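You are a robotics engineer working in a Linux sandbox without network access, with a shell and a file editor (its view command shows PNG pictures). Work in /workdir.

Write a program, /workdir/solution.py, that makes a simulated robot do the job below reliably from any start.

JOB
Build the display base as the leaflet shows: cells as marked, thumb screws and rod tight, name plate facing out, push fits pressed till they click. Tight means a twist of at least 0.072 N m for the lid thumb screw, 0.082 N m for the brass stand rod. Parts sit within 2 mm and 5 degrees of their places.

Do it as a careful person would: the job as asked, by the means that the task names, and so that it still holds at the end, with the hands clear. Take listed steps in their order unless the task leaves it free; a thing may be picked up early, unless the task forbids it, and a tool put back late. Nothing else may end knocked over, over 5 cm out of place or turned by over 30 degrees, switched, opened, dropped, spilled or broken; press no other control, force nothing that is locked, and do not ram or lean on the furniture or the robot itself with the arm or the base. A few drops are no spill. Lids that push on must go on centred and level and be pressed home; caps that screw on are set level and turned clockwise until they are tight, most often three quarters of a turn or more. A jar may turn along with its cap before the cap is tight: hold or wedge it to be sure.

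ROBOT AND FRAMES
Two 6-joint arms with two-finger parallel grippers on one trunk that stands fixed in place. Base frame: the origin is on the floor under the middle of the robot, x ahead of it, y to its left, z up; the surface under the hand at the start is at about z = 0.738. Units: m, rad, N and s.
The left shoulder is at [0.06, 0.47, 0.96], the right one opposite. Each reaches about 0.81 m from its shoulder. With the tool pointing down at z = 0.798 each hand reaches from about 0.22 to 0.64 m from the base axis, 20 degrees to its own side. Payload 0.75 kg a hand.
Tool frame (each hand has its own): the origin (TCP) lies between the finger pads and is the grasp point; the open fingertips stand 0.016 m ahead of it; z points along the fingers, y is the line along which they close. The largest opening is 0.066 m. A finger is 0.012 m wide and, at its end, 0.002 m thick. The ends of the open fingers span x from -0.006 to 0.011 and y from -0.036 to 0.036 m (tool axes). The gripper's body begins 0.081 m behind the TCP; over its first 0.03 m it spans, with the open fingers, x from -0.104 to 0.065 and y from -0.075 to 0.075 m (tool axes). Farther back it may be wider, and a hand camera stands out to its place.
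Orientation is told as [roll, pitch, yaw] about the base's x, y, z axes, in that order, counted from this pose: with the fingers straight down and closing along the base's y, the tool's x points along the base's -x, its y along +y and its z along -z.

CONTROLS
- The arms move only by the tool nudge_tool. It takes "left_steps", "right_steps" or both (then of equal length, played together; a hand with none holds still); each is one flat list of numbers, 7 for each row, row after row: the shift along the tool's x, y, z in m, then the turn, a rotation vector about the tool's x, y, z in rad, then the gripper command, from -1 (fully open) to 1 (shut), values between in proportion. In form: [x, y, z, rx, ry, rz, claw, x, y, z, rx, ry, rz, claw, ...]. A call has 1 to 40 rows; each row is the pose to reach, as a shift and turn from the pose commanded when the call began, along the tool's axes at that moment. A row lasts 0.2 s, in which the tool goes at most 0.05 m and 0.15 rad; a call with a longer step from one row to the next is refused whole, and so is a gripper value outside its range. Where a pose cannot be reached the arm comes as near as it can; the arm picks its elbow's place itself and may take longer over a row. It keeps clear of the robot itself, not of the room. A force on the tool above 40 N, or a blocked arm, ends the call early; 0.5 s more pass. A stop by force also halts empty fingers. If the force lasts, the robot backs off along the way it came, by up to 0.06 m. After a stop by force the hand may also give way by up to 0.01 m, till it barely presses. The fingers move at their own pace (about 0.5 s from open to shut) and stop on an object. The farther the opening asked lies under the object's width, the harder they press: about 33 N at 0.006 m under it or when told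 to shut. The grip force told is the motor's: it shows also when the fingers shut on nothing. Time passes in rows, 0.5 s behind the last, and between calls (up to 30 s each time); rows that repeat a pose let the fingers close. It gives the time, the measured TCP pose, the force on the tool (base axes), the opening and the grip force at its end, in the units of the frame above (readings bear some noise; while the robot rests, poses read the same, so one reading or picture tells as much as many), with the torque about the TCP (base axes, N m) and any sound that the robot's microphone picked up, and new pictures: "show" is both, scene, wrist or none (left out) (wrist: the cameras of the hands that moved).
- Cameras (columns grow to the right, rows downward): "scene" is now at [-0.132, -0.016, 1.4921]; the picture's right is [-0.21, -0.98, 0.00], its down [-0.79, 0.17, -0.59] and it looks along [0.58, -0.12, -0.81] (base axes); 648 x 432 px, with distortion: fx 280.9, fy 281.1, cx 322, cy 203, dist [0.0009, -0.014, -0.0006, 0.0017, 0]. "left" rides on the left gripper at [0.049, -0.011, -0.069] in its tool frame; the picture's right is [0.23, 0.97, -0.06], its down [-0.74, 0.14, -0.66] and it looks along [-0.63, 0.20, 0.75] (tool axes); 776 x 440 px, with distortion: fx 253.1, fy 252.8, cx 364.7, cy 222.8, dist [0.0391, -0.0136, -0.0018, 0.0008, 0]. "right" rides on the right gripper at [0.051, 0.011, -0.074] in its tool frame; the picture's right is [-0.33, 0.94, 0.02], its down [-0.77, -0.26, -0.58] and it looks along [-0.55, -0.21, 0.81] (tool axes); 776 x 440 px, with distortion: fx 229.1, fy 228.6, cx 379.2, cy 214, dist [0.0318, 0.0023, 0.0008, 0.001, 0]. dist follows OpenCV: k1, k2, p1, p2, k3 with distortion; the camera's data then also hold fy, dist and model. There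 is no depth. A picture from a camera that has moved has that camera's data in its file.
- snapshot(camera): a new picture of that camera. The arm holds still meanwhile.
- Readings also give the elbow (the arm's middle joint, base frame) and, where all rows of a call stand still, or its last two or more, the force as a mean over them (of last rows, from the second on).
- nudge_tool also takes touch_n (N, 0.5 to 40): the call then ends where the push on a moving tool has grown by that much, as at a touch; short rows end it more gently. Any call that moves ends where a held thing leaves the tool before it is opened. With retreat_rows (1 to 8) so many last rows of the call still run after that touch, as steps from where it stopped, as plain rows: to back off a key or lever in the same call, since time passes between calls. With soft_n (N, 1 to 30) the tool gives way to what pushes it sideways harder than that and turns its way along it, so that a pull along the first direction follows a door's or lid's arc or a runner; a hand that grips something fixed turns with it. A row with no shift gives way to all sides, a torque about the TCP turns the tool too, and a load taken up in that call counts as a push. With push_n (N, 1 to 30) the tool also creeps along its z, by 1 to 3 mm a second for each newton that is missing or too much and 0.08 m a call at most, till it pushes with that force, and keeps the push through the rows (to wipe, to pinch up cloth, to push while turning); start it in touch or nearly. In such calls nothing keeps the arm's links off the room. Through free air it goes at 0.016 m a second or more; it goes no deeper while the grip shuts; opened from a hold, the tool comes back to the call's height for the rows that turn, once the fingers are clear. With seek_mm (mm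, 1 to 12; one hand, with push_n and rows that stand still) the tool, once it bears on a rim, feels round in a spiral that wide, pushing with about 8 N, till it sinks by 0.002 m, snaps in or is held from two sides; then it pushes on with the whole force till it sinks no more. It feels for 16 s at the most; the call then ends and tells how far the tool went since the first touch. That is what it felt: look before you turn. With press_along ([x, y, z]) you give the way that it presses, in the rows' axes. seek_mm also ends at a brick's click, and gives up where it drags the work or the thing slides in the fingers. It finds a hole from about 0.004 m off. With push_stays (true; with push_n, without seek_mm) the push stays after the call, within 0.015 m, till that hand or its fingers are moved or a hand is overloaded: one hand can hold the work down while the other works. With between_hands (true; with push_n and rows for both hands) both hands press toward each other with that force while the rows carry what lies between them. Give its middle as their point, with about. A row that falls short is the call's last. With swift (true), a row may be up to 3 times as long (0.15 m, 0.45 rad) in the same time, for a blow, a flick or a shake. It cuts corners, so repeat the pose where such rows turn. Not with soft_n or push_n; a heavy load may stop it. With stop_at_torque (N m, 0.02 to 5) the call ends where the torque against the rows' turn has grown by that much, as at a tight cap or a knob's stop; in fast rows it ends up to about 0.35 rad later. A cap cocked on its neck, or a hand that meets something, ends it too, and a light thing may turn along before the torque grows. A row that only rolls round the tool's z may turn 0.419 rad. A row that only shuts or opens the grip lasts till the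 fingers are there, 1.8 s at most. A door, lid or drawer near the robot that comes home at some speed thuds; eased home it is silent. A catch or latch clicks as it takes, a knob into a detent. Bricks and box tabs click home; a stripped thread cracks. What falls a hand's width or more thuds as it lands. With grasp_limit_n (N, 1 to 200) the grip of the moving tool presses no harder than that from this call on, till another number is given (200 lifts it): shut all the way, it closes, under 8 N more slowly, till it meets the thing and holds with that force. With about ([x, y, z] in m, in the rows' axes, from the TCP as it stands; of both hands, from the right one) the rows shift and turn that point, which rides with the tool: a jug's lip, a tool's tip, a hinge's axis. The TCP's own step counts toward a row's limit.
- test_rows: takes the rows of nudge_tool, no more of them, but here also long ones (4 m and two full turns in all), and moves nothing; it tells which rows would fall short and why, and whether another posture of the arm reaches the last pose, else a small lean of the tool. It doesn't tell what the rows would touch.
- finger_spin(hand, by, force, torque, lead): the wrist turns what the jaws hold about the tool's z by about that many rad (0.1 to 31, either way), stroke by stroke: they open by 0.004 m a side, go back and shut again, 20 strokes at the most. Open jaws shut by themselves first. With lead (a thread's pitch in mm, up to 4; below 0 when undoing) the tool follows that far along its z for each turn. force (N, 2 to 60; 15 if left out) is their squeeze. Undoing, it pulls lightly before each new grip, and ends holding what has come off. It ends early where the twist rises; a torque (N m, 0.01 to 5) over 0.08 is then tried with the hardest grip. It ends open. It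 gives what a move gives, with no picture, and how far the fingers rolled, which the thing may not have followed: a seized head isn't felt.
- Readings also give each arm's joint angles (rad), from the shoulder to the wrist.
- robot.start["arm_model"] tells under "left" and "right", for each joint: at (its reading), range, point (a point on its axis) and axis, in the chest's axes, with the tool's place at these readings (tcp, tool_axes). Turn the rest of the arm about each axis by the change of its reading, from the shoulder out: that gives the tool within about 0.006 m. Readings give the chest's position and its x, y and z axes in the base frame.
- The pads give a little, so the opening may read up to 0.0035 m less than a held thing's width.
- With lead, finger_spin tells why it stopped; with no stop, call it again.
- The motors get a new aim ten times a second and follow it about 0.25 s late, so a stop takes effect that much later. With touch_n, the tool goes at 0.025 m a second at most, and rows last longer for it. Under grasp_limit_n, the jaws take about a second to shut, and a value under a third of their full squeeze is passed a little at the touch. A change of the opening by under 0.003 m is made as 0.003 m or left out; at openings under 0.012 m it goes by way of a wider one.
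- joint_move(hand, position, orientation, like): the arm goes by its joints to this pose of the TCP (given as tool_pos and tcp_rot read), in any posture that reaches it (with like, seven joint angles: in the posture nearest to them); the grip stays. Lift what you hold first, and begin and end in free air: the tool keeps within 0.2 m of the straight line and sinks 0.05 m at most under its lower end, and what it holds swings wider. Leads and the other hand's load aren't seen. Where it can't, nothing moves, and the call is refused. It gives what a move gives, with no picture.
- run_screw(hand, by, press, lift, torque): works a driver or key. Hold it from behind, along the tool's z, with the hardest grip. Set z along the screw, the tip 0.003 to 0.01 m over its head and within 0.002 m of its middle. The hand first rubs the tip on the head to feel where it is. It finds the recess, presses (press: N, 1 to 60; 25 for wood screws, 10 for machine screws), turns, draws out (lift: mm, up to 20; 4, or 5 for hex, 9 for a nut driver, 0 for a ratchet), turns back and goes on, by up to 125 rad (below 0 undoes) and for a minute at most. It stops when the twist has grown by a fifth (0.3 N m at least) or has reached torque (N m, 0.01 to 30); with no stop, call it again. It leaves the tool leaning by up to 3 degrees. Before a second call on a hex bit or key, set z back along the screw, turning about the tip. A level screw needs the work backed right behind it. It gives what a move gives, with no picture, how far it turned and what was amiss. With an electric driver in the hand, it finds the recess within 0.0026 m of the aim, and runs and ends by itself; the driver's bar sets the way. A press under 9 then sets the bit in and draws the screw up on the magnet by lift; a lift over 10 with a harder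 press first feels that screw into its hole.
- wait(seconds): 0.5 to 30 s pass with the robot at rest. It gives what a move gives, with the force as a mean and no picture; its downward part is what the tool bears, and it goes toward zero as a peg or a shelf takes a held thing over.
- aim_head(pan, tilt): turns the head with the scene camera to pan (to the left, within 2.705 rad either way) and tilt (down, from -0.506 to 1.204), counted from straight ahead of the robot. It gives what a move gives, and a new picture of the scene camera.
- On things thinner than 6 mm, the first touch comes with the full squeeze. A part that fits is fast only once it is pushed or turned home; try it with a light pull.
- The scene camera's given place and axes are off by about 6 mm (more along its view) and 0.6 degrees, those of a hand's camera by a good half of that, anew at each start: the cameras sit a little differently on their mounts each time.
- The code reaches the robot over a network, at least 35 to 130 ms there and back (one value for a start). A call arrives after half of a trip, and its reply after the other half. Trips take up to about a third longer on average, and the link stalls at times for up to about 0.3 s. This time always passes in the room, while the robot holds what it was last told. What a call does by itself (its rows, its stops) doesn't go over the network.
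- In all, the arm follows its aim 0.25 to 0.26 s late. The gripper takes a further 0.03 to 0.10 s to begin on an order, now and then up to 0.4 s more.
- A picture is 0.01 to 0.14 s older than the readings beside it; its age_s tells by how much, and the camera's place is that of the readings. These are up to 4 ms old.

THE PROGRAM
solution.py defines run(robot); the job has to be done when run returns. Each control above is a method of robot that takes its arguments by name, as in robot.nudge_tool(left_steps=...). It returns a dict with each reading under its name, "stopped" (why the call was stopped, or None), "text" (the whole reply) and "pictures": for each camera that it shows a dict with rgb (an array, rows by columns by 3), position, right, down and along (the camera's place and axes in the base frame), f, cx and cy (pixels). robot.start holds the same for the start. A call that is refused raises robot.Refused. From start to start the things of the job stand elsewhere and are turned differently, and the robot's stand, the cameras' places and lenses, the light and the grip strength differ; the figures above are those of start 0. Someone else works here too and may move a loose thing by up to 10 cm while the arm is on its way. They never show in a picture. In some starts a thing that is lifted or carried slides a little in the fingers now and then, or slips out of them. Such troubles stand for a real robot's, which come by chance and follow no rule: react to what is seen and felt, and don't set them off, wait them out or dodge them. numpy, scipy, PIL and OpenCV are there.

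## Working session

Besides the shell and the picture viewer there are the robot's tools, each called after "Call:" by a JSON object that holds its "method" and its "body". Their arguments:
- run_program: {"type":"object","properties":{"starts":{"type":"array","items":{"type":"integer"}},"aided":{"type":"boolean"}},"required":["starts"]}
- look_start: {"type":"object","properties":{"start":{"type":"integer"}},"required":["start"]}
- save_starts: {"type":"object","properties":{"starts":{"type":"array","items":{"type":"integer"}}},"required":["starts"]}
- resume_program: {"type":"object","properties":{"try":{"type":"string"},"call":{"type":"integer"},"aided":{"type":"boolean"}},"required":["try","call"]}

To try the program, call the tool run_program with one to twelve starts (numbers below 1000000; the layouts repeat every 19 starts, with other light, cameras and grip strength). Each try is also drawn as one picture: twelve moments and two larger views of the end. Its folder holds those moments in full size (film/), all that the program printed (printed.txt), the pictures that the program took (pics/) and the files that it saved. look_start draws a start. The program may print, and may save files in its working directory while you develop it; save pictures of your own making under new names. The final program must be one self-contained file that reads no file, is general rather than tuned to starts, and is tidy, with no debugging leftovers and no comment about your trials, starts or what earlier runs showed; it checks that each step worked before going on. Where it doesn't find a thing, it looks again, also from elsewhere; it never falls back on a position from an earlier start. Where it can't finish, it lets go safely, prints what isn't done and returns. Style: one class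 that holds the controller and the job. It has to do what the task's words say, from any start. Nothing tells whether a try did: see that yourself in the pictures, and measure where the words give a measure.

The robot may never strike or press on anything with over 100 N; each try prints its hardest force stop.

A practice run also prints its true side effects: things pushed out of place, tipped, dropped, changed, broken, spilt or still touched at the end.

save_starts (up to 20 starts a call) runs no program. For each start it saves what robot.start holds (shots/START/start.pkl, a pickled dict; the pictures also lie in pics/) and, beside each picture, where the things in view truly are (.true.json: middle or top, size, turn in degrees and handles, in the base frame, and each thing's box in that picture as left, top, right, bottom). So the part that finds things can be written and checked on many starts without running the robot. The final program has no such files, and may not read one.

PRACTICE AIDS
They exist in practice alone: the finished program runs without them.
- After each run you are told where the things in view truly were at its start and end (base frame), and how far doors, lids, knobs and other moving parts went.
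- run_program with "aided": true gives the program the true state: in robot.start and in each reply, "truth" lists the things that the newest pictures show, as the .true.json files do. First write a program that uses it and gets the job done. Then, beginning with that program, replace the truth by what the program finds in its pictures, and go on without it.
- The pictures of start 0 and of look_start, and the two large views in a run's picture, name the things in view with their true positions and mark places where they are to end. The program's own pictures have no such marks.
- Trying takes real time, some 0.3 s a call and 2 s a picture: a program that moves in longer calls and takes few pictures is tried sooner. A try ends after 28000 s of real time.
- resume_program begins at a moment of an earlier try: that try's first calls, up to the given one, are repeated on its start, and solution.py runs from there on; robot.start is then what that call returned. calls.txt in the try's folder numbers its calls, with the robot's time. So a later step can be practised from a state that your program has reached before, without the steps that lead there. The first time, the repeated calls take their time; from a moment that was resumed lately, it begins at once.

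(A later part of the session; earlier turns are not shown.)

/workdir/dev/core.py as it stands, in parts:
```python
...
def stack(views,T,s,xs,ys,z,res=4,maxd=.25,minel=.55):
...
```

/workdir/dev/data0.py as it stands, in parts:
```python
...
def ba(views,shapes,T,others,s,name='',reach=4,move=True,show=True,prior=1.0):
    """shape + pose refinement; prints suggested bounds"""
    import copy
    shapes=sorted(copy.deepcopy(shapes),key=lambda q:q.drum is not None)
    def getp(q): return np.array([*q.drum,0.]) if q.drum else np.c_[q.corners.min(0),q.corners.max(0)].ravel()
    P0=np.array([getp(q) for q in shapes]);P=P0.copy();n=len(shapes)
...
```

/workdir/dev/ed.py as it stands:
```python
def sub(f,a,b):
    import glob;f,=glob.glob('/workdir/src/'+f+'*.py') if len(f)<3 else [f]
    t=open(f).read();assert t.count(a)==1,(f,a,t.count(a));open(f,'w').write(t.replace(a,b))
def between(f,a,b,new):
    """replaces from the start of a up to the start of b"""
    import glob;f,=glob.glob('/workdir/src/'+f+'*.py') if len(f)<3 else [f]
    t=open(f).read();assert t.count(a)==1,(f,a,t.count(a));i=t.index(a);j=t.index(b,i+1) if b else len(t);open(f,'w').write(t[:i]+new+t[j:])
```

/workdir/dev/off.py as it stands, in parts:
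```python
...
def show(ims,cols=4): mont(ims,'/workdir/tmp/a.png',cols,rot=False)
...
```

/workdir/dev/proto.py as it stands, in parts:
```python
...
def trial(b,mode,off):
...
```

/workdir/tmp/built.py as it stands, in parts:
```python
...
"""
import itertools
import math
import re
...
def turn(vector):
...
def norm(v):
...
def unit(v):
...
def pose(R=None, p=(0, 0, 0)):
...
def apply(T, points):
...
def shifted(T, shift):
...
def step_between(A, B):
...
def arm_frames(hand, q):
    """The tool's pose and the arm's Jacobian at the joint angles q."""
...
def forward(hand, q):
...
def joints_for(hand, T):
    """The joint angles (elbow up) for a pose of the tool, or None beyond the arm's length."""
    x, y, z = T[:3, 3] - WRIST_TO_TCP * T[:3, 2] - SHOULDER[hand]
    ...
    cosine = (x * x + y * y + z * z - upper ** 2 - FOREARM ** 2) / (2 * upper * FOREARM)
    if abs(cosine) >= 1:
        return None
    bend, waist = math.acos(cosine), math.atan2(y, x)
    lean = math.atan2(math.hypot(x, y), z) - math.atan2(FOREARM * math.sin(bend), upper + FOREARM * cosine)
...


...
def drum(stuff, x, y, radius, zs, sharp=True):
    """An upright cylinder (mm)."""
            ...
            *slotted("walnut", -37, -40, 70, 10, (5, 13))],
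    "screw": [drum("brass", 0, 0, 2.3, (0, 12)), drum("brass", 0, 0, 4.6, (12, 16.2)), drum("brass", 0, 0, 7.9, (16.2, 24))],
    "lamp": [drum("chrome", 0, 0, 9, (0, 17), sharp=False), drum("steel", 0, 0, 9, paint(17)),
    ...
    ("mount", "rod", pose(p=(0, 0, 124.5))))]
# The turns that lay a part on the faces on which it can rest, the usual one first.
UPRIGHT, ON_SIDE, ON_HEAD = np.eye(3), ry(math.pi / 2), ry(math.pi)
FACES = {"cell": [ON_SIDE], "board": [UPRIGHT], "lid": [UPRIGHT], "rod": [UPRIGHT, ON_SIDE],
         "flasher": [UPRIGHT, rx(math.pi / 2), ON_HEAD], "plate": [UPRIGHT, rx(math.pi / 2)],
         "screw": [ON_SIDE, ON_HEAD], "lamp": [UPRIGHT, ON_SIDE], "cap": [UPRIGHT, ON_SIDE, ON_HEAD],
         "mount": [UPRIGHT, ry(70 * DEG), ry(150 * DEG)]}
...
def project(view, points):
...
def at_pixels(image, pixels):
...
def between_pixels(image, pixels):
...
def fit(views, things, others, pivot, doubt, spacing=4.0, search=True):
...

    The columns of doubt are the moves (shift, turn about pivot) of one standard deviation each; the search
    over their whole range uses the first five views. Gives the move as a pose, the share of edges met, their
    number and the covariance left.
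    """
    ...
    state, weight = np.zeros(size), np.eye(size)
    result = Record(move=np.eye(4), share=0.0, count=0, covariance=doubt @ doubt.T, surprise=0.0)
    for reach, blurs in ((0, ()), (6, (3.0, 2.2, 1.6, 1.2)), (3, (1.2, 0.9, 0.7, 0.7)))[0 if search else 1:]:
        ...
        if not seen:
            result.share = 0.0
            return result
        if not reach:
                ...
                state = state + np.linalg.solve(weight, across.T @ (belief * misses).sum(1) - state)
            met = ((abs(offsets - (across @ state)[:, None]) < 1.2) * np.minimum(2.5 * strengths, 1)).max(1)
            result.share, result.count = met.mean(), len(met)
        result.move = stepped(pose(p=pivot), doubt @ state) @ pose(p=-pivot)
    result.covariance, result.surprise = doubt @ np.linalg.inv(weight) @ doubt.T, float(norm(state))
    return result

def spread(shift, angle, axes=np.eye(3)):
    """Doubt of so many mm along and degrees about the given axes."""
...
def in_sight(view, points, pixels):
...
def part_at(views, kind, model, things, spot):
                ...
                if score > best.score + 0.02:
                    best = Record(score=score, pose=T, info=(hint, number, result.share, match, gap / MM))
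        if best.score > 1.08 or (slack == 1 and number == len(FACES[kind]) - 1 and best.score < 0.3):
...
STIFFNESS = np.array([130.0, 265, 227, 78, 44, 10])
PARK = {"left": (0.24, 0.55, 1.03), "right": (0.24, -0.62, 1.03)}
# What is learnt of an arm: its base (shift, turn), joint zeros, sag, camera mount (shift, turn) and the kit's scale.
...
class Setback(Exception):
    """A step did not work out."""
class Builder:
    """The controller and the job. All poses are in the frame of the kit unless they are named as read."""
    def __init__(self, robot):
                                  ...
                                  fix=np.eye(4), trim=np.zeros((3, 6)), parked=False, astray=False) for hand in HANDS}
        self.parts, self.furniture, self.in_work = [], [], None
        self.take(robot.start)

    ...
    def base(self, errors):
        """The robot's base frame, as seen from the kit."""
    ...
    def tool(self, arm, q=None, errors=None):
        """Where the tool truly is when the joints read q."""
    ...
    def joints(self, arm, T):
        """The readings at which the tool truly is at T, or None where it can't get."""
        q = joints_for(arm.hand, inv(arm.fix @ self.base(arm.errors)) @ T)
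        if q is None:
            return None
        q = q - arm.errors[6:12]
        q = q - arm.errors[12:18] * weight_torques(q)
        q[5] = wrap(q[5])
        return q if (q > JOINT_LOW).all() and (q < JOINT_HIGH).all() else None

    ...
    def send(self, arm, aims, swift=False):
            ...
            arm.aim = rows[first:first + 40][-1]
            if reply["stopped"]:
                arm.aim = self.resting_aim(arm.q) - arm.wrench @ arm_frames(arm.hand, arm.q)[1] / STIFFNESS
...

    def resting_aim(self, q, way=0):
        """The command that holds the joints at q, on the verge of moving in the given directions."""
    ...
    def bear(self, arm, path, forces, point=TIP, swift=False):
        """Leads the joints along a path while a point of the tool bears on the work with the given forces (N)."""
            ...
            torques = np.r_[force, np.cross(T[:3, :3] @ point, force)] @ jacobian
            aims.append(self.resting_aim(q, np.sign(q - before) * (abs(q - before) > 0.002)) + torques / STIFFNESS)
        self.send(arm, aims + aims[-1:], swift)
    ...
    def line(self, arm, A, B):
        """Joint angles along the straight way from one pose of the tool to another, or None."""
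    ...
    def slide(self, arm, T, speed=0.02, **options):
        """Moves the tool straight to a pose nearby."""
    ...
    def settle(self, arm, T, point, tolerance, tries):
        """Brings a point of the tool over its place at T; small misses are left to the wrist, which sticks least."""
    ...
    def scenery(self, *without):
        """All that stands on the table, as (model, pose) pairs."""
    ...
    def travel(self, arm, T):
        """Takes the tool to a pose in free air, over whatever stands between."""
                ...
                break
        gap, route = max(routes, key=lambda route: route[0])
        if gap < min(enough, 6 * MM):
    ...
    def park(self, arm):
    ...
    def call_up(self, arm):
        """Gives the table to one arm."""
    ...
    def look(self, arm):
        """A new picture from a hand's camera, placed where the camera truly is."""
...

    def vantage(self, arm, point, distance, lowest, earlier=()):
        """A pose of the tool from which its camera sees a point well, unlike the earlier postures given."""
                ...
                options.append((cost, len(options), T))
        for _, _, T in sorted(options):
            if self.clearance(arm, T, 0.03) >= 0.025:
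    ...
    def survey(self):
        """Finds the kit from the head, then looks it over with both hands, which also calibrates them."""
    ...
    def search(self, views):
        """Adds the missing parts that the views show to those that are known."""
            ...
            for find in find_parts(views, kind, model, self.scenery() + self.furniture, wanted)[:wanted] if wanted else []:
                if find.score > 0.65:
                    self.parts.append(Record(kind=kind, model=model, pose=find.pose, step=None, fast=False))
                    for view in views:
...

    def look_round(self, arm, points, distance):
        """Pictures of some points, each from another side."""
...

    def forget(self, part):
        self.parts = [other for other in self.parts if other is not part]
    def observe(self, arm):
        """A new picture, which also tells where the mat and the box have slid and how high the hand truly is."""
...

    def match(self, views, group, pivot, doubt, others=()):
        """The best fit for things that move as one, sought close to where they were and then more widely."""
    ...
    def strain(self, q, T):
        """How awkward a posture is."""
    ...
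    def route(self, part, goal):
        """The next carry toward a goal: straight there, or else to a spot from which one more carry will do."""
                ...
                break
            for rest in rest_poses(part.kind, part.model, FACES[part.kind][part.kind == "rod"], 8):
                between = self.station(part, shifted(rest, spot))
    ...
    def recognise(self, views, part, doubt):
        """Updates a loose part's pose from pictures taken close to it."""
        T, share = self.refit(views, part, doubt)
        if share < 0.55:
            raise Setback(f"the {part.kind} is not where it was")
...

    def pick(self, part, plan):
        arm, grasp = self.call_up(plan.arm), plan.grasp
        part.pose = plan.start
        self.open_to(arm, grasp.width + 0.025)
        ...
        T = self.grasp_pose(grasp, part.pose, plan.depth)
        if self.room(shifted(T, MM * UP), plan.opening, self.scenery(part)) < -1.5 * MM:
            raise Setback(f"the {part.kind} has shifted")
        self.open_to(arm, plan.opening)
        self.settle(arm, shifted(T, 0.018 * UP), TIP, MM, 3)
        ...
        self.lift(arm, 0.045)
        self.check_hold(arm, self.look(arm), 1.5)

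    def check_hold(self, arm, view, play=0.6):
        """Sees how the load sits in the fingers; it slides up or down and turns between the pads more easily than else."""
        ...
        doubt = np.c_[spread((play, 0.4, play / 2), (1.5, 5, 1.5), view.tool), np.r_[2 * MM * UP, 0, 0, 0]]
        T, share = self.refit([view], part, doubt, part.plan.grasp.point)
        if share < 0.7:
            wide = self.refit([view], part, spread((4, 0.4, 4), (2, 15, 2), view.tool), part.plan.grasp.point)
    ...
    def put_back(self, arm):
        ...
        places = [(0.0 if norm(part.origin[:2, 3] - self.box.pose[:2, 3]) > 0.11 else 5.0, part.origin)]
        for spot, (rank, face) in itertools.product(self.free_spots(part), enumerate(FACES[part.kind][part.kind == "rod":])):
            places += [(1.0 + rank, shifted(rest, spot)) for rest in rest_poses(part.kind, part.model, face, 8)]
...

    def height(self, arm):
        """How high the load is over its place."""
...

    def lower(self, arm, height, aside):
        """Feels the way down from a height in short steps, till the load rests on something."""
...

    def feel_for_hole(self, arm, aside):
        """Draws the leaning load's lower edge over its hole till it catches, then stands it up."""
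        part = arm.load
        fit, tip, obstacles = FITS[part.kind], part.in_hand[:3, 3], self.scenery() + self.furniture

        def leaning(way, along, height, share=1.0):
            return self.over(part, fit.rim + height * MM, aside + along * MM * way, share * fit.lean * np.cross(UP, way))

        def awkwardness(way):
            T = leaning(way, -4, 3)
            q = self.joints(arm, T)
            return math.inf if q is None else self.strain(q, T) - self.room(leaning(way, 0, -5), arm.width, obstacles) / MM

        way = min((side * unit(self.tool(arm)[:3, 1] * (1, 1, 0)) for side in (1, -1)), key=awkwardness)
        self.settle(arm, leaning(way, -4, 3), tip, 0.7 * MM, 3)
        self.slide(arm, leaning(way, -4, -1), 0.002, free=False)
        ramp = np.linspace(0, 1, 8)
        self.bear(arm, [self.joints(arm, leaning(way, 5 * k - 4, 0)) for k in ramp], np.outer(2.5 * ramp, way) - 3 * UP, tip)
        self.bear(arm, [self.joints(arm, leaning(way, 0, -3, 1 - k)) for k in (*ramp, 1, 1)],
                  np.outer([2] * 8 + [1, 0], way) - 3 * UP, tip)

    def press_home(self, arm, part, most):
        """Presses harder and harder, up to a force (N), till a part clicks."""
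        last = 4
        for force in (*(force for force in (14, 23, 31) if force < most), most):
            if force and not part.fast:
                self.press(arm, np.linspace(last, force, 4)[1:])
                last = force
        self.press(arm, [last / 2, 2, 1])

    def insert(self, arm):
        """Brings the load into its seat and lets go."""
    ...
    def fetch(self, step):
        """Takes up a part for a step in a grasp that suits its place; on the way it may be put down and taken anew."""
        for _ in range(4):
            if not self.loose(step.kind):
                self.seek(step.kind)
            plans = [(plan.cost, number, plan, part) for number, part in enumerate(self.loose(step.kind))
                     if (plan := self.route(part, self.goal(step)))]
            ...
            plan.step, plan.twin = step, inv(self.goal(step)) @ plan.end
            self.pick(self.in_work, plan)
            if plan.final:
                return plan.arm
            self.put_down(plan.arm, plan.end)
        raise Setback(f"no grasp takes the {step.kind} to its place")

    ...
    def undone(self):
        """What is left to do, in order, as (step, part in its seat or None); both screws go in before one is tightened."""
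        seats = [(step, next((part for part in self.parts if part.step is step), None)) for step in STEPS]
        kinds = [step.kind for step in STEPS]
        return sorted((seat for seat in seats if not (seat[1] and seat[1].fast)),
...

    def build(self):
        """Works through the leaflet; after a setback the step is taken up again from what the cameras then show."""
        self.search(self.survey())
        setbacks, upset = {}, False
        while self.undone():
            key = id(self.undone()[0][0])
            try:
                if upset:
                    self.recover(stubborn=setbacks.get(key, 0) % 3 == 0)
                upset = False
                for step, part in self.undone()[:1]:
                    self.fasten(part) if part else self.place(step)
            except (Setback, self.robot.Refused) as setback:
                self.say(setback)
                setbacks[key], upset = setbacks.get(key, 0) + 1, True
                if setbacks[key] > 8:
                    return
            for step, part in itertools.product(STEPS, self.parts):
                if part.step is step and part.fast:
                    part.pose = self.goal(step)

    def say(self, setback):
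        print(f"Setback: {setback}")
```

```bash
cd /workdir; export OMP_NUM_THREADS=1 OPENBLAS_NUM_THREADS=1; cp -r src tmp/src_026; cat > tmp/e1.py <<'E'
from ed import *
sub('a','import itertools\n','import copy\nimport itertools\n')
sub('a','for a pose of the tool, or None beyond the arm\'s length."""','for a pose of the tool; beyond its length the arm is stretched out."""')
sub('a','''    if abs(cosine) >= 1:
        return None
    bend, waist = math.acos(cosine), math.atan2(y, x)''','''    bend, waist = math.acos(min(1.0, max(-1.0, cosine))), math.atan2(y, x)''')
sub('c','''[drum("brass", 0, 0, 2.3, (0, 12)), drum("brass", 0, 0, 4.6, (12, 16.2)), drum("brass", 0, 0, 7.9, (16.2, 24))]''','''[drum("brass", 0, 0, 2.4, (0, 12)), drum("brass", 0, 0, 5, (12, 16)), drum("brass", 0, 0, 8.1, (16, 24))]''')
sub('c','"screw": [ON_SIDE, ON_HEAD]','"screw": [ON_SIDE, ry(70 * DEG), ON_HEAD]')
sub('c','the usual one first.\n','the usual one first;\n# threaded parts are put down on the second.\n')
sub('d','''    over their whole range uses the first five views. Gives the move as a pose, the share of edges met, their
    number and the covariance left.''','''    over their whole range uses the first five views. Gives the move as a pose, the share of edges met, how
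    closely they are met (0 to 1), their number and the covariance left.''')
sub('d','share=0.0, count=0, covariance=doubt @ doubt.T, surprise=0.0)','share=0.0, closeness=0.0, count=0, covariance=doubt @ doubt.T)')
sub('d','''            result.share = 0.0
''','''            result.share = result.closeness = 0.0
''')
sub('d','''            met = ((abs(offsets - (across @ state)[:, None]) < 1.2) * np.minimum(2.5 * strengths, 1)).max(1)
            result.share, result.count = met.mean(), len(met)
''','''            misses, clear = offsets - (across @ state)[:, None], np.minimum(2.5 * strengths, 1)
            result.share, result.count = (clear * (abs(misses) < 1.2)).max(1).mean(), len(misses)
            result.closeness = (clear * np.exp(-misses ** 2)).max(1).mean()
''')
sub('d','result.covariance, result.surprise = doubt @ np.linalg.inv(weight) @ doubt.T, float(norm(state))','result.covariance = doubt @ np.linalg.inv(weight) @ doubt.T')
sub('e',', info=(hint, number, result.share, match, gap / MM))',')')
sub('m','''PARK = {''','''TRUNK_EDGE = (0.18, 0.86)
PARK = {''')
sub('m','''        self.parts, self.furniture, self.in_work = [], [], None
''','''        self.steps, self.parts, self.furniture, self.in_work = copy.deepcopy(STEPS), [], [], None
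        self.random = np.random.default_rng(0)
''')
sub('m','''        q = joints_for(arm.hand, inv(arm.fix @ self.base(arm.errors)) @ T)
        if q is None:
            return None
        q = q - arm.errors[6:12]
''','''        T = inv(arm.fix @ self.base(arm.errors)) @ T
        q = joints_for(arm.hand, T) - arm.errors[6:12]
''')
sub('m','''        return q if (q > JOINT_LOW)''','''        if T[0, 3] < 0.42 and (apply(forward(arm.hand, q), HAND_BODY.frame[::7])[:, ::2] < TRUNK_EDGE).all(1).any():
            return None
        return q if (q > JOINT_LOW)''')
between('m','''            if reply["stopped"]:''','''    def resting_aim''','''            felt = self.resting_aim(arm.q) - arm.wrench @ arm_frames(arm.hand, arm.q)[1] / STIFFNESS
            short = step_between(forward(arm.hand, felt), forward(arm.hand, arm.aim))
            if reply["stopped"] or norm(short[:3]) > 0.012 or norm(short[3:]) > 0.1:
                arm.aim, arm.astray = felt, True
                raise Setback(f"the {arm.hand} arm was stopped: {reply['stopped'] or 'it fell short'}")

''')
sub('m','''            aims.append(self.resting_aim(q, np.sign(q - before) * (abs(q - before) > 0.002)) + torques / STIFFNESS)''',
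'''            moving = (abs(path[-1] - path[0]) > 0.001) | (abs(q - before) > 0.002)
            aims.append(self.resting_aim(q, np.sign(q - before) * moving) + torques / STIFFNESS)''')
sub('m','''        gap, route = max(routes, key=lambda route: route[0])''','''        gap, route = max(routes, key=lambda route: route[0], default=(-1, None))''')
# looking
between('n','    def vantage(','        for _, _, T in sorted(options):','''    def vantage(self, arm, point, distance, lowest, earlier=(), way=-UP):
        """A pose of the tool from which its camera sees a point about that way, unlike the earlier postures given."""
        random, mount, options = self.random, self.mount(arm), []
        sight = unit(mount[:3, :3] @ (0, -0.3, 1) * (1, 0.3, 1))
        for _ in range(500):
            R = turn(np.r_[random.normal(size=2) * 0.35, 0]) @ rz(random.uniform(0, 2 * math.pi)) @ POINTING_DOWN
            far = distance * random.uniform(1, 1.25)
            T = pose(R, point - R @ (mount[:3, 3] + far * sight))
            q = self.joints(arm, T)
            if q is not None and T[2, 3] > lowest and R[2, 2] < -0.7:
                novelty = min([norm((q - other) * (1, 1, 1, 2, 1, 0.7)) for other in earlier] + [1.3])
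                cost = -5 * R @ sight @ way + 2 * far / distance - novelty + 0.1 * norm(q - arm.q) + 3 * max(0.7 - q[2], 0)
                options.append((cost, len(options), T))
''')
sub('n','if find.score > 0.65:','if find.score > (0.65 if kind == "plate" else 0.78):')
between('n','    def look_round(','    def forget(','''    def look_round(self, arm, points, distance, way=-UP):
        """Pictures of some points, each in another posture."""
        views = []
        for point in points:
            T = self.vantage(self.call_up(arm), point, distance, 0.5 * distance * way[2] ** 2, [view.q for view in views], way)
            if T is not None:
                arm.claw = -1.0
                self.travel(arm, T)
                views.append(self.observe(arm))
        return views

    def read_marks(self, views):
        """Turns each cell's place so that its copper end lies on the orange mark in its bay."""
        for step in self.steps[:COUNTS["cell"]]:
            ends = apply(self.goal(step), np.array([(6.6, 0, 18), (6.6, 0, -18)]) * self.scale * MM)
            redness = [at_pixels(view.log, project(view, ends)) @ (1, 0, -1) for view in views
                       if in_sight(view, ends, project(view, ends)).all()]
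            if sum(np.sign(plus - minus) for plus, minus in redness) < 0:
                step.place = step.place @ pose(rx(math.pi))

    def lettering(self, view, plate):
        """How dark the marks are along the middle of the plate's face that a view shows, from its left to its right."""
        side = np.sign(apply(inv(plate.pose), view.pose[:3, 3])[1])
        x, z = np.meshgrid(np.arange(-28, 28.1, 0.5), np.arange(9, 15.1, 1.5))
        points = apply(plate.pose, np.stack([-side * x, np.full_like(x, 1.5 * side), z], -1) * plate.model.unit)
        red = between_pixels(view.log, project(view, points))[..., 0]
        return (ndimage.grey_closing(red, (1, 15)) - red).mean(0)

    def read_plate(self, plate):
        """Looks at the plate's faces and turns its pose so that the name is on its -y side and upright."""
        middle, readings = apply(plate.pose, plate.model.middle), []
        for side in (1, -1):
            out = side * plate.pose[:3, 1]
            way = -unit(out + UP)
            for view in self.look_round(self.nearest_arm(middle), [middle], 0.14, way) if out[2] > -0.5 else []:
                T, share = self.refit([view], plate, spread((3, 3, 0.5), (0.5, 0.5, 4)))
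                if share < 0.45:
                    raise Setback("the plate is not where it was")
                plate.pose = T
                if unit(view.pose[:3, 3] - middle) @ out > 0.3:
                    readings.append((side, self.lettering(view, plate)))
        if not readings:
            raise Setback("no camera gets to see the plate's face")
        side, marks = max(readings, key=lambda reading: np.median(reading[1]))
        if len(readings) == 1 and np.median(marks) < 0.08:
            side, upright = -side, plate.pose[2, 2] > -0.5
        else:
            blank = ndimage.uniform_filter1d(marks, 6)
            upright = blank[70:94].min() < blank[19:43].min()
        flip = rz(math.pi * (side > 0)) @ ry(math.pi * (not upright))
        plate.pose, plate.read = plate.pose @ pose(flip, plate.model.middle) @ pose(p=-plate.model.middle), True

''')
between('n','    def match(',None,'''    def match(self, views, group, pivot, doubt, others=(), turns=()):
        """The best fit for things that move as one: close to where they were, more widely, and after some turns."""
        others = [*self.scenery(*group), *others]

        def fitted(move, rough, search=True):
            things = [(thing.model, move @ thing.pose) for thing in group]
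            result = fit(views, things, others, apply(move, pivot), rough * doubt, 2 if len(turns) else 3, search)
            result.move = result.move @ move
            return result

        trials = [(0, fitted(np.eye(4), 0.3)), (0.03, fitted(np.eye(4), 1))]
        trials += [(0.03, fitted(pose(turn(vector), pivot) @ pose(p=-pivot), 0.7)) for vector in turns]
        if len(turns):
            trials = [(handicap, fitted(result.move, 0.5, False)) for handicap, result in trials]
        return fitted(max(trials, key=lambda trial: trial[1].closeness - trial[0])[1].move, 0.3, False)

    def refit(self, views, thing, doubt, pivot=None, turns=()):
        """Where pictures show a thing near its known pose, and the share of its edges that they show there."""
        result = self.match(views, [thing], apply(thing.pose, thing.model.middle if pivot is None else pivot), doubt, (), turns)
        return result.move @ thing.pose, result.share

''')
sub('n','step=None, fast=False))','step=None, fast=False, read=kind != "plate"))')
sub('o','FACES[part.kind][part.kind == "rod"]','FACES[part.kind][part.kind in THREADS]')
sub('p','''        T, share = self.refit(views, part, doubt)
''','''        tips = np.outer((-20 * DEG, 20 * DEG), unit(np.cross(UP, part.pose[:3, 2]))) if part.kind == "screw" else ()
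        T, share = self.refit(views, part, doubt, None, tips)
''')
sub('p','''    def pick(self, part, plan):
''','''    def pick(self, part, plan):
        """Takes a part up as planned; gives False where a close look shows that it needs another plan."""
''')
sub('p','''        if self.room(shifted(T, MM * UP), plan.opening, self.scenery(part)) < -1.5 * MM:
            raise Setback(f"the {part.kind} has shifted")
''','''        if (self.room(shifted(T, MM * UP), plan.opening, self.scenery(part)) < -MM or not self.line(arm, self.tool(arm), T)
                or norm(step_between(plan.start, part.pose)[3:]) > 14 * DEG):
            return False
''')
sub('p','''        self.check_hold(arm, self.look(arm), 1.5)
''','''        self.check_hold(arm, self.look(arm), 1.5)
        return True
''')
sub('p','''        T, share = self.refit([view], part, doubt, part.plan.grasp.point)
''','''        swings = np.outer(np.array([-16, -8, 8, 16]) * DEG, view.tool[:3, 1])
        T, share = self.refit([view], part, doubt, part.plan.grasp.point, swings)
''')
sub('p','enumerate(FACES[part.kind][part.kind == "rod":])','enumerate(FACES[part.kind][part.kind in THREADS:])')
between('q','    def height(','    def lower(','''    def offset(self, arm):
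        """Where the load is, seen from its place."""
        part = arm.load
        return (self.tool(arm) @ part.in_hand - self.goal(part.plan.step))[:3, 3]

    def height(self, arm):
        return self.offset(arm)[2]

''')
between('q','    def feel_for_hole(','    def press_home(','''    def feel_for_hole(self, arm, aside):
        """Draws the leaning load's lower edge over its hole; where it catches, stands it up and lets it sink."""
        part = arm.load
        fit, tip, obstacles = FITS[part.kind], part.in_hand[:3, 3], self.scenery() + self.furniture
        lane, ramp = aside + fit.rim * UP, np.linspace(0, 1, 6)

        def leaning(way, spot, share=1.0):
            return self.over(part, 0, spot, share * fit.lean * np.cross(UP, way))

        def awkwardness(way):
            T = leaning(way, lane + (3 * UP - 4 * way) * MM)
            q = self.joints(arm, T)
            room = self.room(leaning(way, lane - 5 * MM * UP), arm.width, obstacles)
            return math.inf if q is None else self.strain(q, T) - room / MM

        way = min((side * unit(self.tool(arm)[:3, 1] * (1, 1, 0)) for side in (1, -1)), key=awkwardness)
        self.settle(arm, leaning(way, lane + (3 * UP - 4 * way) * MM), tip, 0.7 * MM, 3)
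        self.slide(arm, leaning(way, lane - (UP + 4 * way) * MM), 0.002, free=False)
        spot, gain = self.offset(arm), math.inf
        while spot[2] > fit.rim - 2.5 * MM and gain > 0.8 * MM:
            ahead = (lane + (spot @ way + 2.5 * MM) * way - spot) * (1, 1, 0)
            self.bear(arm, [self.joints(arm, leaning(way, spot + k * ahead)) for k in ramp], [way - 3 * UP] * len(ramp), tip)
            spot, gain = self.offset(arm), (self.offset(arm) - spot) @ way
            if spot @ way > 3.5 * MM and spot[2] > fit.rim - 2.5 * MM:
                return
        self.bear(arm, [self.joints(arm, leaning(way, spot - 2 * MM * k * UP, 1 - k)) for k in (*ramp, 1, 1)],
                  np.outer([2] * len(ramp) + [1, 0], way) - 3 * UP, tip)
        if self.height(arm) > fit.inside - 2 * MM:
            self.lower(arm, self.height(arm), self.offset(arm) * (1, 1, 0))

''')
sub('s','''        for _ in range(4):
            if not self.loose(step.kind):
                self.seek(step.kind)
''','''        for _ in range(8):
            if not self.loose(step.kind):
                self.seek(step.kind)
            for self.in_work in self.loose(step.kind):
                if not self.in_work.read:
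                    self.read_plate(self.in_work)
''')
sub('s','''            self.pick(self.in_work, plan)
            if plan.final:
                return plan.arm
            self.put_down(plan.arm, plan.end)
''','''            if self.pick(self.in_work, plan):
                if plan.final:
                    return plan.arm
                self.put_down(plan.arm, plan.end)
''')
sub('s','''None)) for step in STEPS]
        kinds = [step.kind for step in STEPS]''','''None)) for step in self.steps]
        kinds = [step.kind for step in self.steps]''')
between('s','    def build(',None,'''    def build(self):
        """Works through the leaflet; after a setback the step is taken up again from what the cameras then show."""
        setbacks, upset = {}, False
        while self.undone():
            key = id(self.undone()[0][0])
            try:
                if upset:
                    self.recover(stubborn=setbacks.get(key, 0) % 3 == 0)
                upset = False
                for step, part in self.undone()[:1]:
                    self.fasten(part) if part else self.place(step)
            except (Setback, self.robot.Refused) as setback:
                self.say(setback)
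                setbacks[key], upset = setbacks.get(key, 0) + 1, True
                if setbacks[key] > PATIENCE:
                    return
            for step, part in itertools.product(self.steps, self.parts):
                if part.step is step and part.fast:
                    part.pose = self.goal(step)

    def take_stock(self):
        views = self.survey()
        self.search(views)
        self.read_marks(views)

    def withdraw(self):
        if any(arm.load for arm in self.arms.values()) or self.undone():
            self.free_hands()
        for arm in self.arms.values():
            self.park(arm)

    def run(self):
        for stages in ((self.take_stock, self.build), (self.withdraw,)):
            try:
                for stage in stages:
                    stage()
            except (Setback, self.robot.Refused) as setback:
                self.say(setback)
        left = [step.kind + (" (not fast)" if part else "") for step, part in self.undone()]
        print("Not done: " + ", ".join(left) if left else "The display base is built.")

    def say(self, setback):
        print(f"Setback: {setback}")


def run(robot):
    cv2.setNumThreads(1)
    Builder(robot).run()
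''')
sub('m','''TRUNK_EDGE = (''','''PATIENCE = 8
TRUNK_EDGE = (''')
E
PYTHONPATH=dev python3 tmp/e1.py; grep -n "surprise\|STEPS" src/*.py dev/*.py tmp/u4.py | cut -c1-150
```

```text
src/c_models.py:154:STEPS = [Record(kind=kind, support=support, place=place) for kind, support, place in (
src/m_motion.py:28:        self.steps, self.parts, self.furniture, self.in_work = copy.deepcopy(STEPS), [], [], None
dev/devrun.py:50:        s.L('=====',[x is step for x in STEPS].index(True),step.kind,'t %.0f'%(time.time()-T0),'sim %.0f'%s.robot.last['clock']);save
dev/devrun.py:76:    same=lambda old:old and min((x for x in STEPS if x.kind==old.kind),key=lambda x:norm(x.place[:2,3]-old.place[:2,3]))
dev/off.py:30:    same=lambda old:old and min((x for x in STEPS if x.kind==old.kind),key=lambda x:norm(x.place[:2,3]-old.place[:2,3]))
tmp/u4.py:8:    for step in STEPS:
```

Call:
{"method": "run_program", "body": {"starts": [0,2,3,4,5,6,7,9], "aided": true}}

```text
start 0: the program ran to its end; ended at 14 s after 4 calls; force stops 0; side effects: none; picture: runs/028_start0/film.png
truly, at the start (base frame, m): base lid middle [0.566, -0.283, 0.755], turned 95.0 degrees; name plate middle [0.368, -0.329, 0.758], turned 82.0 degrees; battery cell middle [0.412, 0.286, 0.753], turned 133.0 degrees; battery cell middle [0.491, 0.169, 0.753], turned -112.0 degrees; battery cell middle [0.453, 0.076, 0.754], turned -96.0 degrees; dimmer board middle [0.397, 0.209, 0.77], turned 6.0 degrees; flasher module middle [0.321, 0.22, 0.752], turned -106.0 degrees; lid thumb screw middle [0.426, -0.347, 0.754], turned 75.0 degrees; lid thumb screw middle [0.388, -0.277, 0.754], turned 176.0 degrees; dimmer cap middle [0.36, -0.229, 0.754], turned 39.0 degrees; uplight lamp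 middle [0.389, -0.205, 0.757], turned 86.0 degrees; uplight lamp middle [0.344, 0.143, 0.757], turned -126.0 degrees; brass stand rod middle [0.516, 0.249, 0.814], turned 124.0 degrees; hull mount middle [0.584, 0.249, 0.76], turned -144.0 degrees; display base box middle [0.488, -0.09, 0.763], turned -86.0 degrees; display base board middle [0.469, -0.091, 0.755], turned -86.0 degrees
truly, at the end (base frame, m): base lid middle [0.566, -0.283, 0.755], turned 95.0 degrees; name plate middle [0.368, -0.329, 0.758], turned 82.0 degrees; battery cell middle [0.412, 0.286, 0.753], turned 133.0 degrees; battery cell middle [0.491, 0.169, 0.753], turned -112.0 degrees; battery cell middle [0.453, 0.076, 0.754], turned -96.0 degrees; dimmer board middle [0.397, 0.209, 0.77], turned 6.0 degrees; flasher module middle [0.321, 0.22, 0.752], turned -106.0 degrees; lid thumb screw middle [0.426, -0.347, 0.754], turned 75.0 degrees; lid thumb screw middle [0.388, -0.277, 0.754], turned 176.0 degrees; dimmer cap middle [0.36, -0.229, 0.754], turned 39.0 degrees; uplight lamp middle [0.389, -0.205, 0.757], turned 86.0 degrees; uplight lamp middle [0.344, 0.143, 0.757], turned -126.0 degrees; brass stand rod middle [0.516, 0.249, 0.814], turned 124.0 degrees; hull mount middle [0.584, 0.249, 0.76], turned -144.0 degrees; display base box middle [0.488, -0.09, 0.763], turned -86.0 degrees; display base board middle [0.469, -0.091, 0.755], turned -86.0 degrees
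calls 4 real 11 wall 10 cpu 1 failed ['CRASH'] undone ['cell', 'cell', 'cell', 'board', 'flasher', 'lid', 'screw', 'screw', 'lamp', 'lamp', 'cap', 'plate', 'rod', 'mount'] setbacks 0

start 2: the program ran to its end; ended at 20 s after 6 calls; force stops 0; side effects: none; picture: runs/028_start2/film.png
truly, at the start (base frame, m): base lid middle [0.473, -0.264, 0.752], turned 83.0 degrees; name plate middle [0.3, -0.295, 0.755], turned 76.0 degrees; battery cell middle [0.484, 0.189, 0.751], turned -78.0 degrees; battery cell middle [0.315, -0.172, 0.751], turned 9.0 degrees; battery cell middle [0.283, 0.22, 0.751], turned -80.0 degrees; dimmer board middle [0.345, 0.21, 0.765], turned -165.0 degrees; flasher module middle [0.46, 0.311, 0.749], turned -179.0 degrees; lid thumb screw middle [0.395, -0.247, 0.751], turned -31.0 degrees; lid thumb screw middle [0.298, -0.235, 0.751], turned 99.0 degrees; dimmer cap middle [0.416, 0.296, 0.751], turned 100.0 degrees; uplight lamp middle [0.423, -0.4, 0.754], turned -128.0 degrees; uplight lamp middle [0.357, -0.243, 0.754], turned -92.0 degrees; brass stand rod middle [0.474, 0.271, 0.809], turned -89.0 degrees; hull mount middle [0.544, -0.078, 0.757], turned -19.0 degrees; display base box middle [0.434, -0.055, 0.76], turned -89.0 degrees; display base board middle [0.416, -0.056, 0.752], turned -89.0 degrees
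truly, at the end (base frame, m): base lid middle [0.473, -0.264, 0.752], turned 83.0 degrees; name plate middle [0.3, -0.295, 0.755], turned 76.0 degrees; battery cell middle [0.484, 0.189, 0.751], turned -78.0 degrees; battery cell middle [0.315, -0.172, 0.751], turned 9.0 degrees; battery cell middle [0.283, 0.22, 0.751], turned -80.0 degrees; dimmer board middle [0.345, 0.21, 0.765], turned -165.0 degrees; flasher module middle [0.46, 0.311, 0.749], turned -179.0 degrees; lid thumb screw middle [0.395, -0.247, 0.751], turned -31.0 degrees; lid thumb screw middle [0.298, -0.235, 0.751], turned 99.0 degrees; dimmer cap middle [0.416, 0.296, 0.751], turned 100.0 degrees; uplight lamp middle [0.423, -0.4, 0.754], turned -128.0 degrees; uplight lamp middle [0.357, -0.243, 0.754], turned -92.0 degrees; brass stand rod middle [0.474, 0.271, 0.809], turned -89.0 degrees; hull mount middle [0.544, -0.078, 0.757], turned -19.0 degrees; display base leaflet middle [0.707, -0.078, 0.868], turned -85.0 degrees; display base box middle [0.434, -0.055, 0.76], turned -89.0 degrees
calls 6 real 16 wall 15 cpu 1 failed ['CRASH'] undone ['cell', 'cell', 'cell', 'board', 'flasher', 'lid', 'screw', 'screw', 'lamp', 'lamp', 'cap', 'plate', 'rod', 'mount'] setbacks 0

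start 3: the program ran to its end; ended at 80 s after 31 calls; force stops 0; side effects: none; picture: runs/028_start3/film.png
truly, at the start (base frame, m): base lid middle [0.468, -0.391, 0.75], turned -86.0 degrees; name plate middle [0.318, -0.405, 0.753], turned 84.0 degrees; battery cell middle [0.413, 0.017, 0.751], turned 5.0 degrees; battery cell middle [0.49, 0.01, 0.748], turned 171.0 degrees; battery cell middle [0.534, 0.201, 0.748], turned 132.0 degrees; dimmer board middle [0.415, 0.239, 0.753], turned -59.0 degrees; flasher module middle [0.312, 0.132, 0.747], turned 158.0 degrees; lid thumb screw middle [0.326, -0.295, 0.749], turned 100.0 degrees; lid thumb screw middle [0.295, -0.374, 0.749], turned 154.0 degrees; dimmer cap middle [0.378, -0.384, 0.749], turned 122.0 degrees; uplight lamp middle [0.34, 0.059, 0.752], turned 159.0 degrees; uplight lamp middle [0.343, -0.513, 0.752], turned -32.0 degrees; brass stand rod middle [0.484, 0.157, 0.807], turned -89.0 degrees; hull mount middle [0.587, 0.15, 0.746], turned -95.0 degrees; display base box middle [0.44, -0.171, 0.758], turned -89.0 degrees; display base board middle [0.421, -0.172, 0.75], turned -89.0 degrees
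truly, at the end (base frame, m): base lid middle [0.468, -0.391, 0.75], turned -86.0 degrees; name plate middle [0.318, -0.405, 0.753], turned 84.0 degrees; battery cell middle [0.413, 0.017, 0.751], turned 5.0 degrees; battery cell middle [0.49, 0.01, 0.748], turned 171.0 degrees; battery cell middle [0.534, 0.201, 0.748], turned 132.0 degrees; dimmer board middle [0.415, 0.239, 0.753], turned -59.0 degrees; flasher module middle [0.312, 0.132, 0.747], turned 158.0 degrees; lid thumb screw middle [0.326, -0.295, 0.749], turned 100.0 degrees; lid thumb screw middle [0.295, -0.374, 0.749], turned 154.0 degrees; dimmer cap middle [0.378, -0.384, 0.749], turned 122.0 degrees; uplight lamp middle [0.34, 0.059, 0.752], turned 159.0 degrees; uplight lamp middle [0.343, -0.513, 0.752], turned -32.0 degrees; brass stand rod middle [0.484, 0.157, 0.807], turned -89.0 degrees; hull mount middle [0.587, 0.15, 0.746], turned -95.0 degrees; display base box middle [0.44, -0.171, 0.758], turned -89.0 degrees; display base board middle [0.421, -0.172, 0.75], turned -89.0 degrees
calls 31 real 67 wall 62 cpu 5 failed ['CRASH'] undone ['cell', 'cell', 'cell', 'board', 'flasher', 'lid', 'screw', 'screw', 'lamp', 'lamp', 'cap', 'plate', 'rod', 'mount'] setbacks 0

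start 4: the program ran to its end; ended at 21 s after 6 calls; force stops 0; side effects: none; picture: runs/028_start4/film.png
truly, at the start (base frame, m): base lid middle [0.475, -0.379, 0.751], turned -85.0 degrees; name plate middle [0.285, -0.415, 0.754], turned 68.0 degrees; battery cell middle [0.314, 0.043, 0.749], turned -21.0 degrees; battery cell middle [0.568, 0.227, 0.74], turned 160.0 degrees; battery cell middle [0.389, 0.207, 0.749], turned -47.0 degrees; dimmer board middle [0.391, 0.009, 0.76], turned -102.0 degrees; flasher module middle [0.448, -0.011, 0.747], turned 174.0 degrees; lid thumb screw middle [0.37, -0.489, 0.75], turned 96.0 degrees; lid thumb screw middle [0.264, -0.465, 0.75], turned 93.0 degrees; dimmer cap middle [0.331, 0.141, 0.749], turned -113.0 degrees; uplight lamp middle [0.348, -0.522, 0.752], turned 116.0 degrees; uplight lamp middle [0.277, -0.356, 0.752], turned -154.0 degrees; brass stand rod middle [0.497, 0.151, 0.808], turned -93.0 degrees; hull mount middle [0.582, -0.13, 0.747], turned -149.0 degrees; display base box middle [0.432, -0.176, 0.758], turned -93.0 degrees; display base board middle [0.413, -0.175, 0.751], turned -93.0 degrees
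truly, at the end (base frame, m): base lid middle [0.475, -0.379, 0.751], turned -85.0 degrees; name plate middle [0.285, -0.415, 0.754], turned 68.0 degrees; battery cell middle [0.314, 0.043, 0.749], turned -21.0 degrees; battery cell middle [0.568, 0.227, 0.74], turned 160.0 degrees; battery cell middle [0.389, 0.207, 0.749], turned -47.0 degrees; dimmer board middle [0.391, 0.009, 0.76], turned -102.0 degrees; flasher module middle [0.448, -0.011, 0.747], turned 174.0 degrees; lid thumb screw middle [0.37, -0.489, 0.75], turned 96.0 degrees; lid thumb screw middle [0.264, -0.465, 0.75], turned 93.0 degrees; dimmer cap middle [0.331, 0.141, 0.749], turned -113.0 degrees; uplight lamp middle [0.348, -0.522, 0.752], turned 116.0 degrees; uplight lamp middle [0.277, -0.356, 0.752], turned -154.0 degrees; brass stand rod middle [0.497, 0.151, 0.808], turned -93.0 degrees; hull mount middle [0.582, -0.13, 0.747], turned -149.0 degrees; display base leaflet middle [0.727, -0.223, 0.866], turned -98.0 degrees; display base box middle [0.432, -0.176, 0.758], turned -93.0 degrees
calls 6 real 16 wall 15 cpu 1 failed ['CRASH'] undone ['cell', 'cell', 'cell', 'board', 'flasher', 'lid', 'screw', 'screw', 'lamp', 'lamp', 'cap', 'plate', 'rod', 'mount'] setbacks 0

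start 5: the program ran to its end; ended at 14 s after 4 calls; force stops 0; side effects: none; picture: runs/028_start5/film.png
truly, at the start (base frame, m): base lid middle [0.534, -0.235, 0.76], turned -78.0 degrees; name plate middle [0.363, -0.309, 0.763], turned 85.0 degrees; battery cell middle [0.312, 0.19, 0.758], turned 122.0 degrees; battery cell middle [0.494, 0.224, 0.758], turned 55.0 degrees; battery cell middle [0.322, 0.369, 0.75], turned -121.0 degrees; dimmer board middle [0.416, 0.254, 0.772], turned 134.0 degrees; flasher module middle [0.452, 0.222, 0.757], turned 75.0 degrees; lid thumb screw middle [0.43, -0.313, 0.759], turned 83.0 degrees; lid thumb screw middle [0.355, -0.25, 0.759], turned 13.0 degrees; dimmer cap middle [0.423, -0.351, 0.759], turned 180.0 degrees; uplight lamp middle [0.356, -0.187, 0.762], turned -179.0 degrees; uplight lamp middle [0.458, 0.123, 0.762], turned -22.0 degrees; brass stand rod middle [0.493, 0.289, 0.818], turned -85.0 degrees; hull mount middle [0.545, 0.315, 0.765], turned 72.0 degrees; display base box middle [0.473, -0.045, 0.768], turned -85.0 degrees; display base board middle [0.454, -0.046, 0.76], turned -85.0 degrees
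truly, at the end (base frame, m): base lid middle [0.534, -0.235, 0.76], turned -78.0 degrees; name plate middle [0.363, -0.309, 0.763], turned 85.0 degrees; battery cell middle [0.312, 0.19, 0.758], turned 122.0 degrees; battery cell middle [0.494, 0.224, 0.758], turned 55.0 degrees; battery cell middle [0.322, 0.369, 0.75], turned -121.0 degrees; dimmer board middle [0.416, 0.254, 0.772], turned 134.0 degrees; flasher module middle [0.452, 0.222, 0.757], turned 75.0 degrees; lid thumb screw middle [0.43, -0.313, 0.759], turned 83.0 degrees; lid thumb screw middle [0.355, -0.25, 0.759], turned 13.0 degrees; dimmer cap middle [0.423, -0.351, 0.759], turned 180.0 degrees; uplight lamp middle [0.356, -0.187, 0.762], turned -179.0 degrees; uplight lamp middle [0.458, 0.123, 0.762], turned -22.0 degrees; brass stand rod middle [0.493, 0.289, 0.818], turned -85.0 degrees; hull mount middle [0.545, 0.315, 0.765], turned 72.0 degrees; display base box middle [0.473, -0.045, 0.768], turned -85.0 degrees; display base board middle [0.454, -0.046, 0.76], turned -85.0 degrees
calls 4 real 11 wall 10 cpu 1 failed ['CRASH'] undone ['cell', 'cell', 'cell', 'board', 'flasher', 'lid', 'screw', 'screw', 'lamp', 'lamp', 'cap', 'plate', 'rod', 'mount'] setbacks 0

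start 6: the program ran to its end; ended at 19 s after 6 calls; force stops 0; side effects: none; picture: runs/028_start6/film.png
truly, at the start (base frame, m): base lid middle [0.487, -0.394, 0.752], turned -75.0 degrees; name plate middle [0.334, -0.414, 0.755], turned 97.0 degrees; battery cell middle [0.437, 0.219, 0.742], turned -173.0 degrees; battery cell middle [0.447, 0.093, 0.75], turned 113.0 degrees; battery cell middle [0.303, 0.002, 0.75], turned -138.0 degrees; dimmer board middle [0.353, 0.184, 0.759], turned -46.0 degrees; flasher module middle [0.506, 0.1, 0.748], turned 118.0 degrees; lid thumb screw middle [0.358, -0.486, 0.751], turned -134.0 degrees; lid thumb screw middle [0.302, -0.437, 0.751], turned 168.0 degrees; dimmer cap middle [0.351, -0.349, 0.751], turned 59.0 degrees; uplight lamp middle [0.348, 0.082, 0.753], turned 71.0 degrees; uplight lamp middle [0.384, -0.38, 0.753], turned 150.0 degrees; brass stand rod middle [0.5, 0.132, 0.808], turned -90.0 degrees; hull mount middle [0.56, -0.134, 0.756], turned 22.0 degrees; display base box middle [0.456, -0.187, 0.759], turned -90.0 degrees; display base board middle [0.437, -0.188, 0.752], turned -90.0 degrees
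truly, at the end (base frame, m): base lid middle [0.487, -0.394, 0.752], turned -75.0 degrees; name plate middle [0.334, -0.414, 0.755], turned 97.0 degrees; battery cell middle [0.437, 0.219, 0.742], turned -173.0 degrees; battery cell middle [0.447, 0.093, 0.75], turned 113.0 degrees; battery cell middle [0.303, 0.002, 0.75], turned -138.0 degrees; dimmer board middle [0.353, 0.184, 0.759], turned -46.0 degrees; flasher module middle [0.506, 0.1, 0.748], turned 118.0 degrees; lid thumb screw middle [0.358, -0.486, 0.751], turned -134.0 degrees; lid thumb screw middle [0.302, -0.437, 0.751], turned 168.0 degrees; dimmer cap middle [0.351, -0.349, 0.751], turned 59.0 degrees; uplight lamp middle [0.348, 0.082, 0.753], turned 71.0 degrees; uplight lamp middle [0.384, -0.38, 0.753], turned 150.0 degrees; brass stand rod middle [0.5, 0.132, 0.808], turned -90.0 degrees; hull mount middle [0.56, -0.134, 0.756], turned 22.0 degrees; display base box middle [0.456, -0.187, 0.759], turned -90.0 degrees; display base leaflet middle [0.715, -0.145, 0.868], turned -89.0 degrees
calls 6 real 17 wall 17 cpu 1 failed ['CRASH'] undone ['cell', 'cell', 'cell', 'board', 'flasher', 'lid', 'screw', 'screw', 'lamp', 'lamp', 'cap', 'plate', 'rod', 'mount'] setbacks 0

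start 7: the program ran to its end; ended at 11 s after 4 calls; force stops 0; side effects: none; picture: runs/028_start7/film.png
truly, at the start (base frame, m): base lid middle [0.537, -0.292, 0.749], turned -79.0 degrees; name plate middle [0.357, -0.325, 0.752], turned 89.0 degrees; battery cell middle [0.349, 0.171, 0.747], turned 68.0 degrees; battery cell middle [0.449, 0.16, 0.747], turned -153.0 degrees; battery cell middle [0.488, 0.272, 0.747], turned -175.0 degrees; dimmer board middle [0.408, 0.318, 0.756], turned 16.0 degrees; flasher module middle [0.42, 0.086, 0.745], turned -58.0 degrees; lid thumb screw middle [0.34, -0.236, 0.748], turned 113.0 degrees; lid thumb screw middle [0.419, -0.257, 0.748], turned 0.0 degrees; dimmer cap middle [0.586, 0.342, 0.739], turned -8.0 degrees; uplight lamp middle [0.393, -0.146, 0.75], turned -127.0 degrees; uplight lamp middle [0.462, -0.373, 0.75], turned -66.0 degrees; brass stand rod middle [0.534, 0.272, 0.808], turned 70.0 degrees; hull mount middle [0.586, 0.054, 0.754], turned 21.0 degrees; display base box middle [0.492, -0.067, 0.757], turned -89.0 degrees; display base board middle [0.472, -0.068, 0.749], turned -89.0 degrees
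truly, at the end (base frame, m): base lid middle [0.537, -0.292, 0.749], turned -79.0 degrees; name plate middle [0.357, -0.325, 0.752], turned 89.0 degrees; battery cell middle [0.349, 0.171, 0.747], turned 68.0 degrees; battery cell middle [0.449, 0.16, 0.747], turned -153.0 degrees; battery cell middle [0.488, 0.272, 0.747], turned -175.0 degrees; dimmer board middle [0.408, 0.318, 0.756], turned 16.0 degrees; flasher module middle [0.42, 0.086, 0.745], turned -58.0 degrees; lid thumb screw middle [0.34, -0.236, 0.748], turned 113.0 degrees; lid thumb screw middle [0.419, -0.257, 0.748], turned 0.0 degrees; dimmer cap middle [0.586, 0.342, 0.739], turned -8.0 degrees; uplight lamp middle [0.393, -0.146, 0.75], turned -127.0 degrees; uplight lamp middle [0.462, -0.373, 0.75], turned -66.0 degrees; brass stand rod middle [0.534, 0.272, 0.808], turned 70.0 degrees; hull mount middle [0.586, 0.054, 0.754], turned 21.0 degrees; display base box middle [0.492, -0.067, 0.757], turned -89.0 degrees; display base board middle [0.472, -0.068, 0.749], turned -89.0 degrees
calls 4 real 9 wall 9 cpu 1 failed ['CRASH'] undone ['cell', 'cell', 'cell', 'board', 'flasher', 'lid', 'screw', 'screw', 'lamp', 'lamp', 'cap', 'plate', 'rod', 'mount'] setbacks 0

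start 9: the program ran to its end; ended at 12 s after 4 calls; force stops 0; side effects: none; picture: runs/028_start9/film.png
truly, at the start (base frame, m): base lid middle [0.446, -0.296, 0.751], turned -67.0 degrees; name plate middle [0.3, -0.259, 0.754], turned 91.0 degrees; battery cell middle [0.443, 0.238, 0.749], turned 176.0 degrees; battery cell middle [0.395, 0.339, 0.749], turned 23.0 degrees; battery cell middle [0.348, 0.125, 0.75], turned -104.0 degrees; dimmer board middle [0.359, 0.264, 0.764], turned -116.0 degrees; flasher module middle [0.258, 0.204, 0.748], turned 8.0 degrees; lid thumb screw middle [0.383, -0.362, 0.75], turned 125.0 degrees; lid thumb screw middle [0.261, -0.232, 0.75], turned 1.0 degrees; dimmer cap middle [0.548, 0.348, 0.742], turned 62.0 degrees; uplight lamp middle [0.442, -0.184, 0.753], turned -153.0 degrees; uplight lamp middle [0.403, -0.188, 0.753], turned -166.0 degrees; brass stand rod middle [0.444, 0.293, 0.807], turned -89.0 degrees; hull mount middle [0.518, 0.105, 0.756], turned -173.0 degrees; display base box middle [0.406, -0.029, 0.759], turned -89.0 degrees; display base board middle [0.387, -0.029, 0.751], turned -89.0 degrees
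truly, at the end (base frame, m): base lid middle [0.446, -0.296, 0.751], turned -67.0 degrees; name plate middle [0.3, -0.259, 0.754], turned 91.0 degrees; battery cell middle [0.443, 0.238, 0.749], turned 176.0 degrees; battery cell middle [0.395, 0.339, 0.749], turned 23.0 degrees; battery cell middle [0.348, 0.125, 0.75], turned -104.0 degrees; dimmer board middle [0.359, 0.264, 0.764], turned -116.0 degrees; flasher module middle [0.258, 0.204, 0.748], turned 8.0 degrees; lid thumb screw middle [0.383, -0.362, 0.75], turned 125.0 degrees; lid thumb screw middle [0.261, -0.232, 0.75], turned 1.0 degrees; dimmer cap middle [0.548, 0.348, 0.742], turned 62.0 degrees; uplight lamp middle [0.442, -0.184, 0.753], turned -153.0 degrees; uplight lamp middle [0.403, -0.188, 0.753], turned -166.0 degrees; brass stand rod middle [0.444, 0.293, 0.807], turned -89.0 degrees; hull mount middle [0.518, 0.105, 0.756], turned -173.0 degrees; display base box middle [0.406, -0.029, 0.759], turned -89.0 degrees; display base board middle [0.387, -0.029, 0.751], turned -89.0 degrees
calls 4 real 10 wall 9 cpu 1 failed ['CRASH'] undone ['cell', 'cell', 'cell', 'board', 'flasher', 'lid', 'screw', 'screw', 'lamp', 'lamp', 'cap', 'plate', 'rod', 'mount'] setbacks 0
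```

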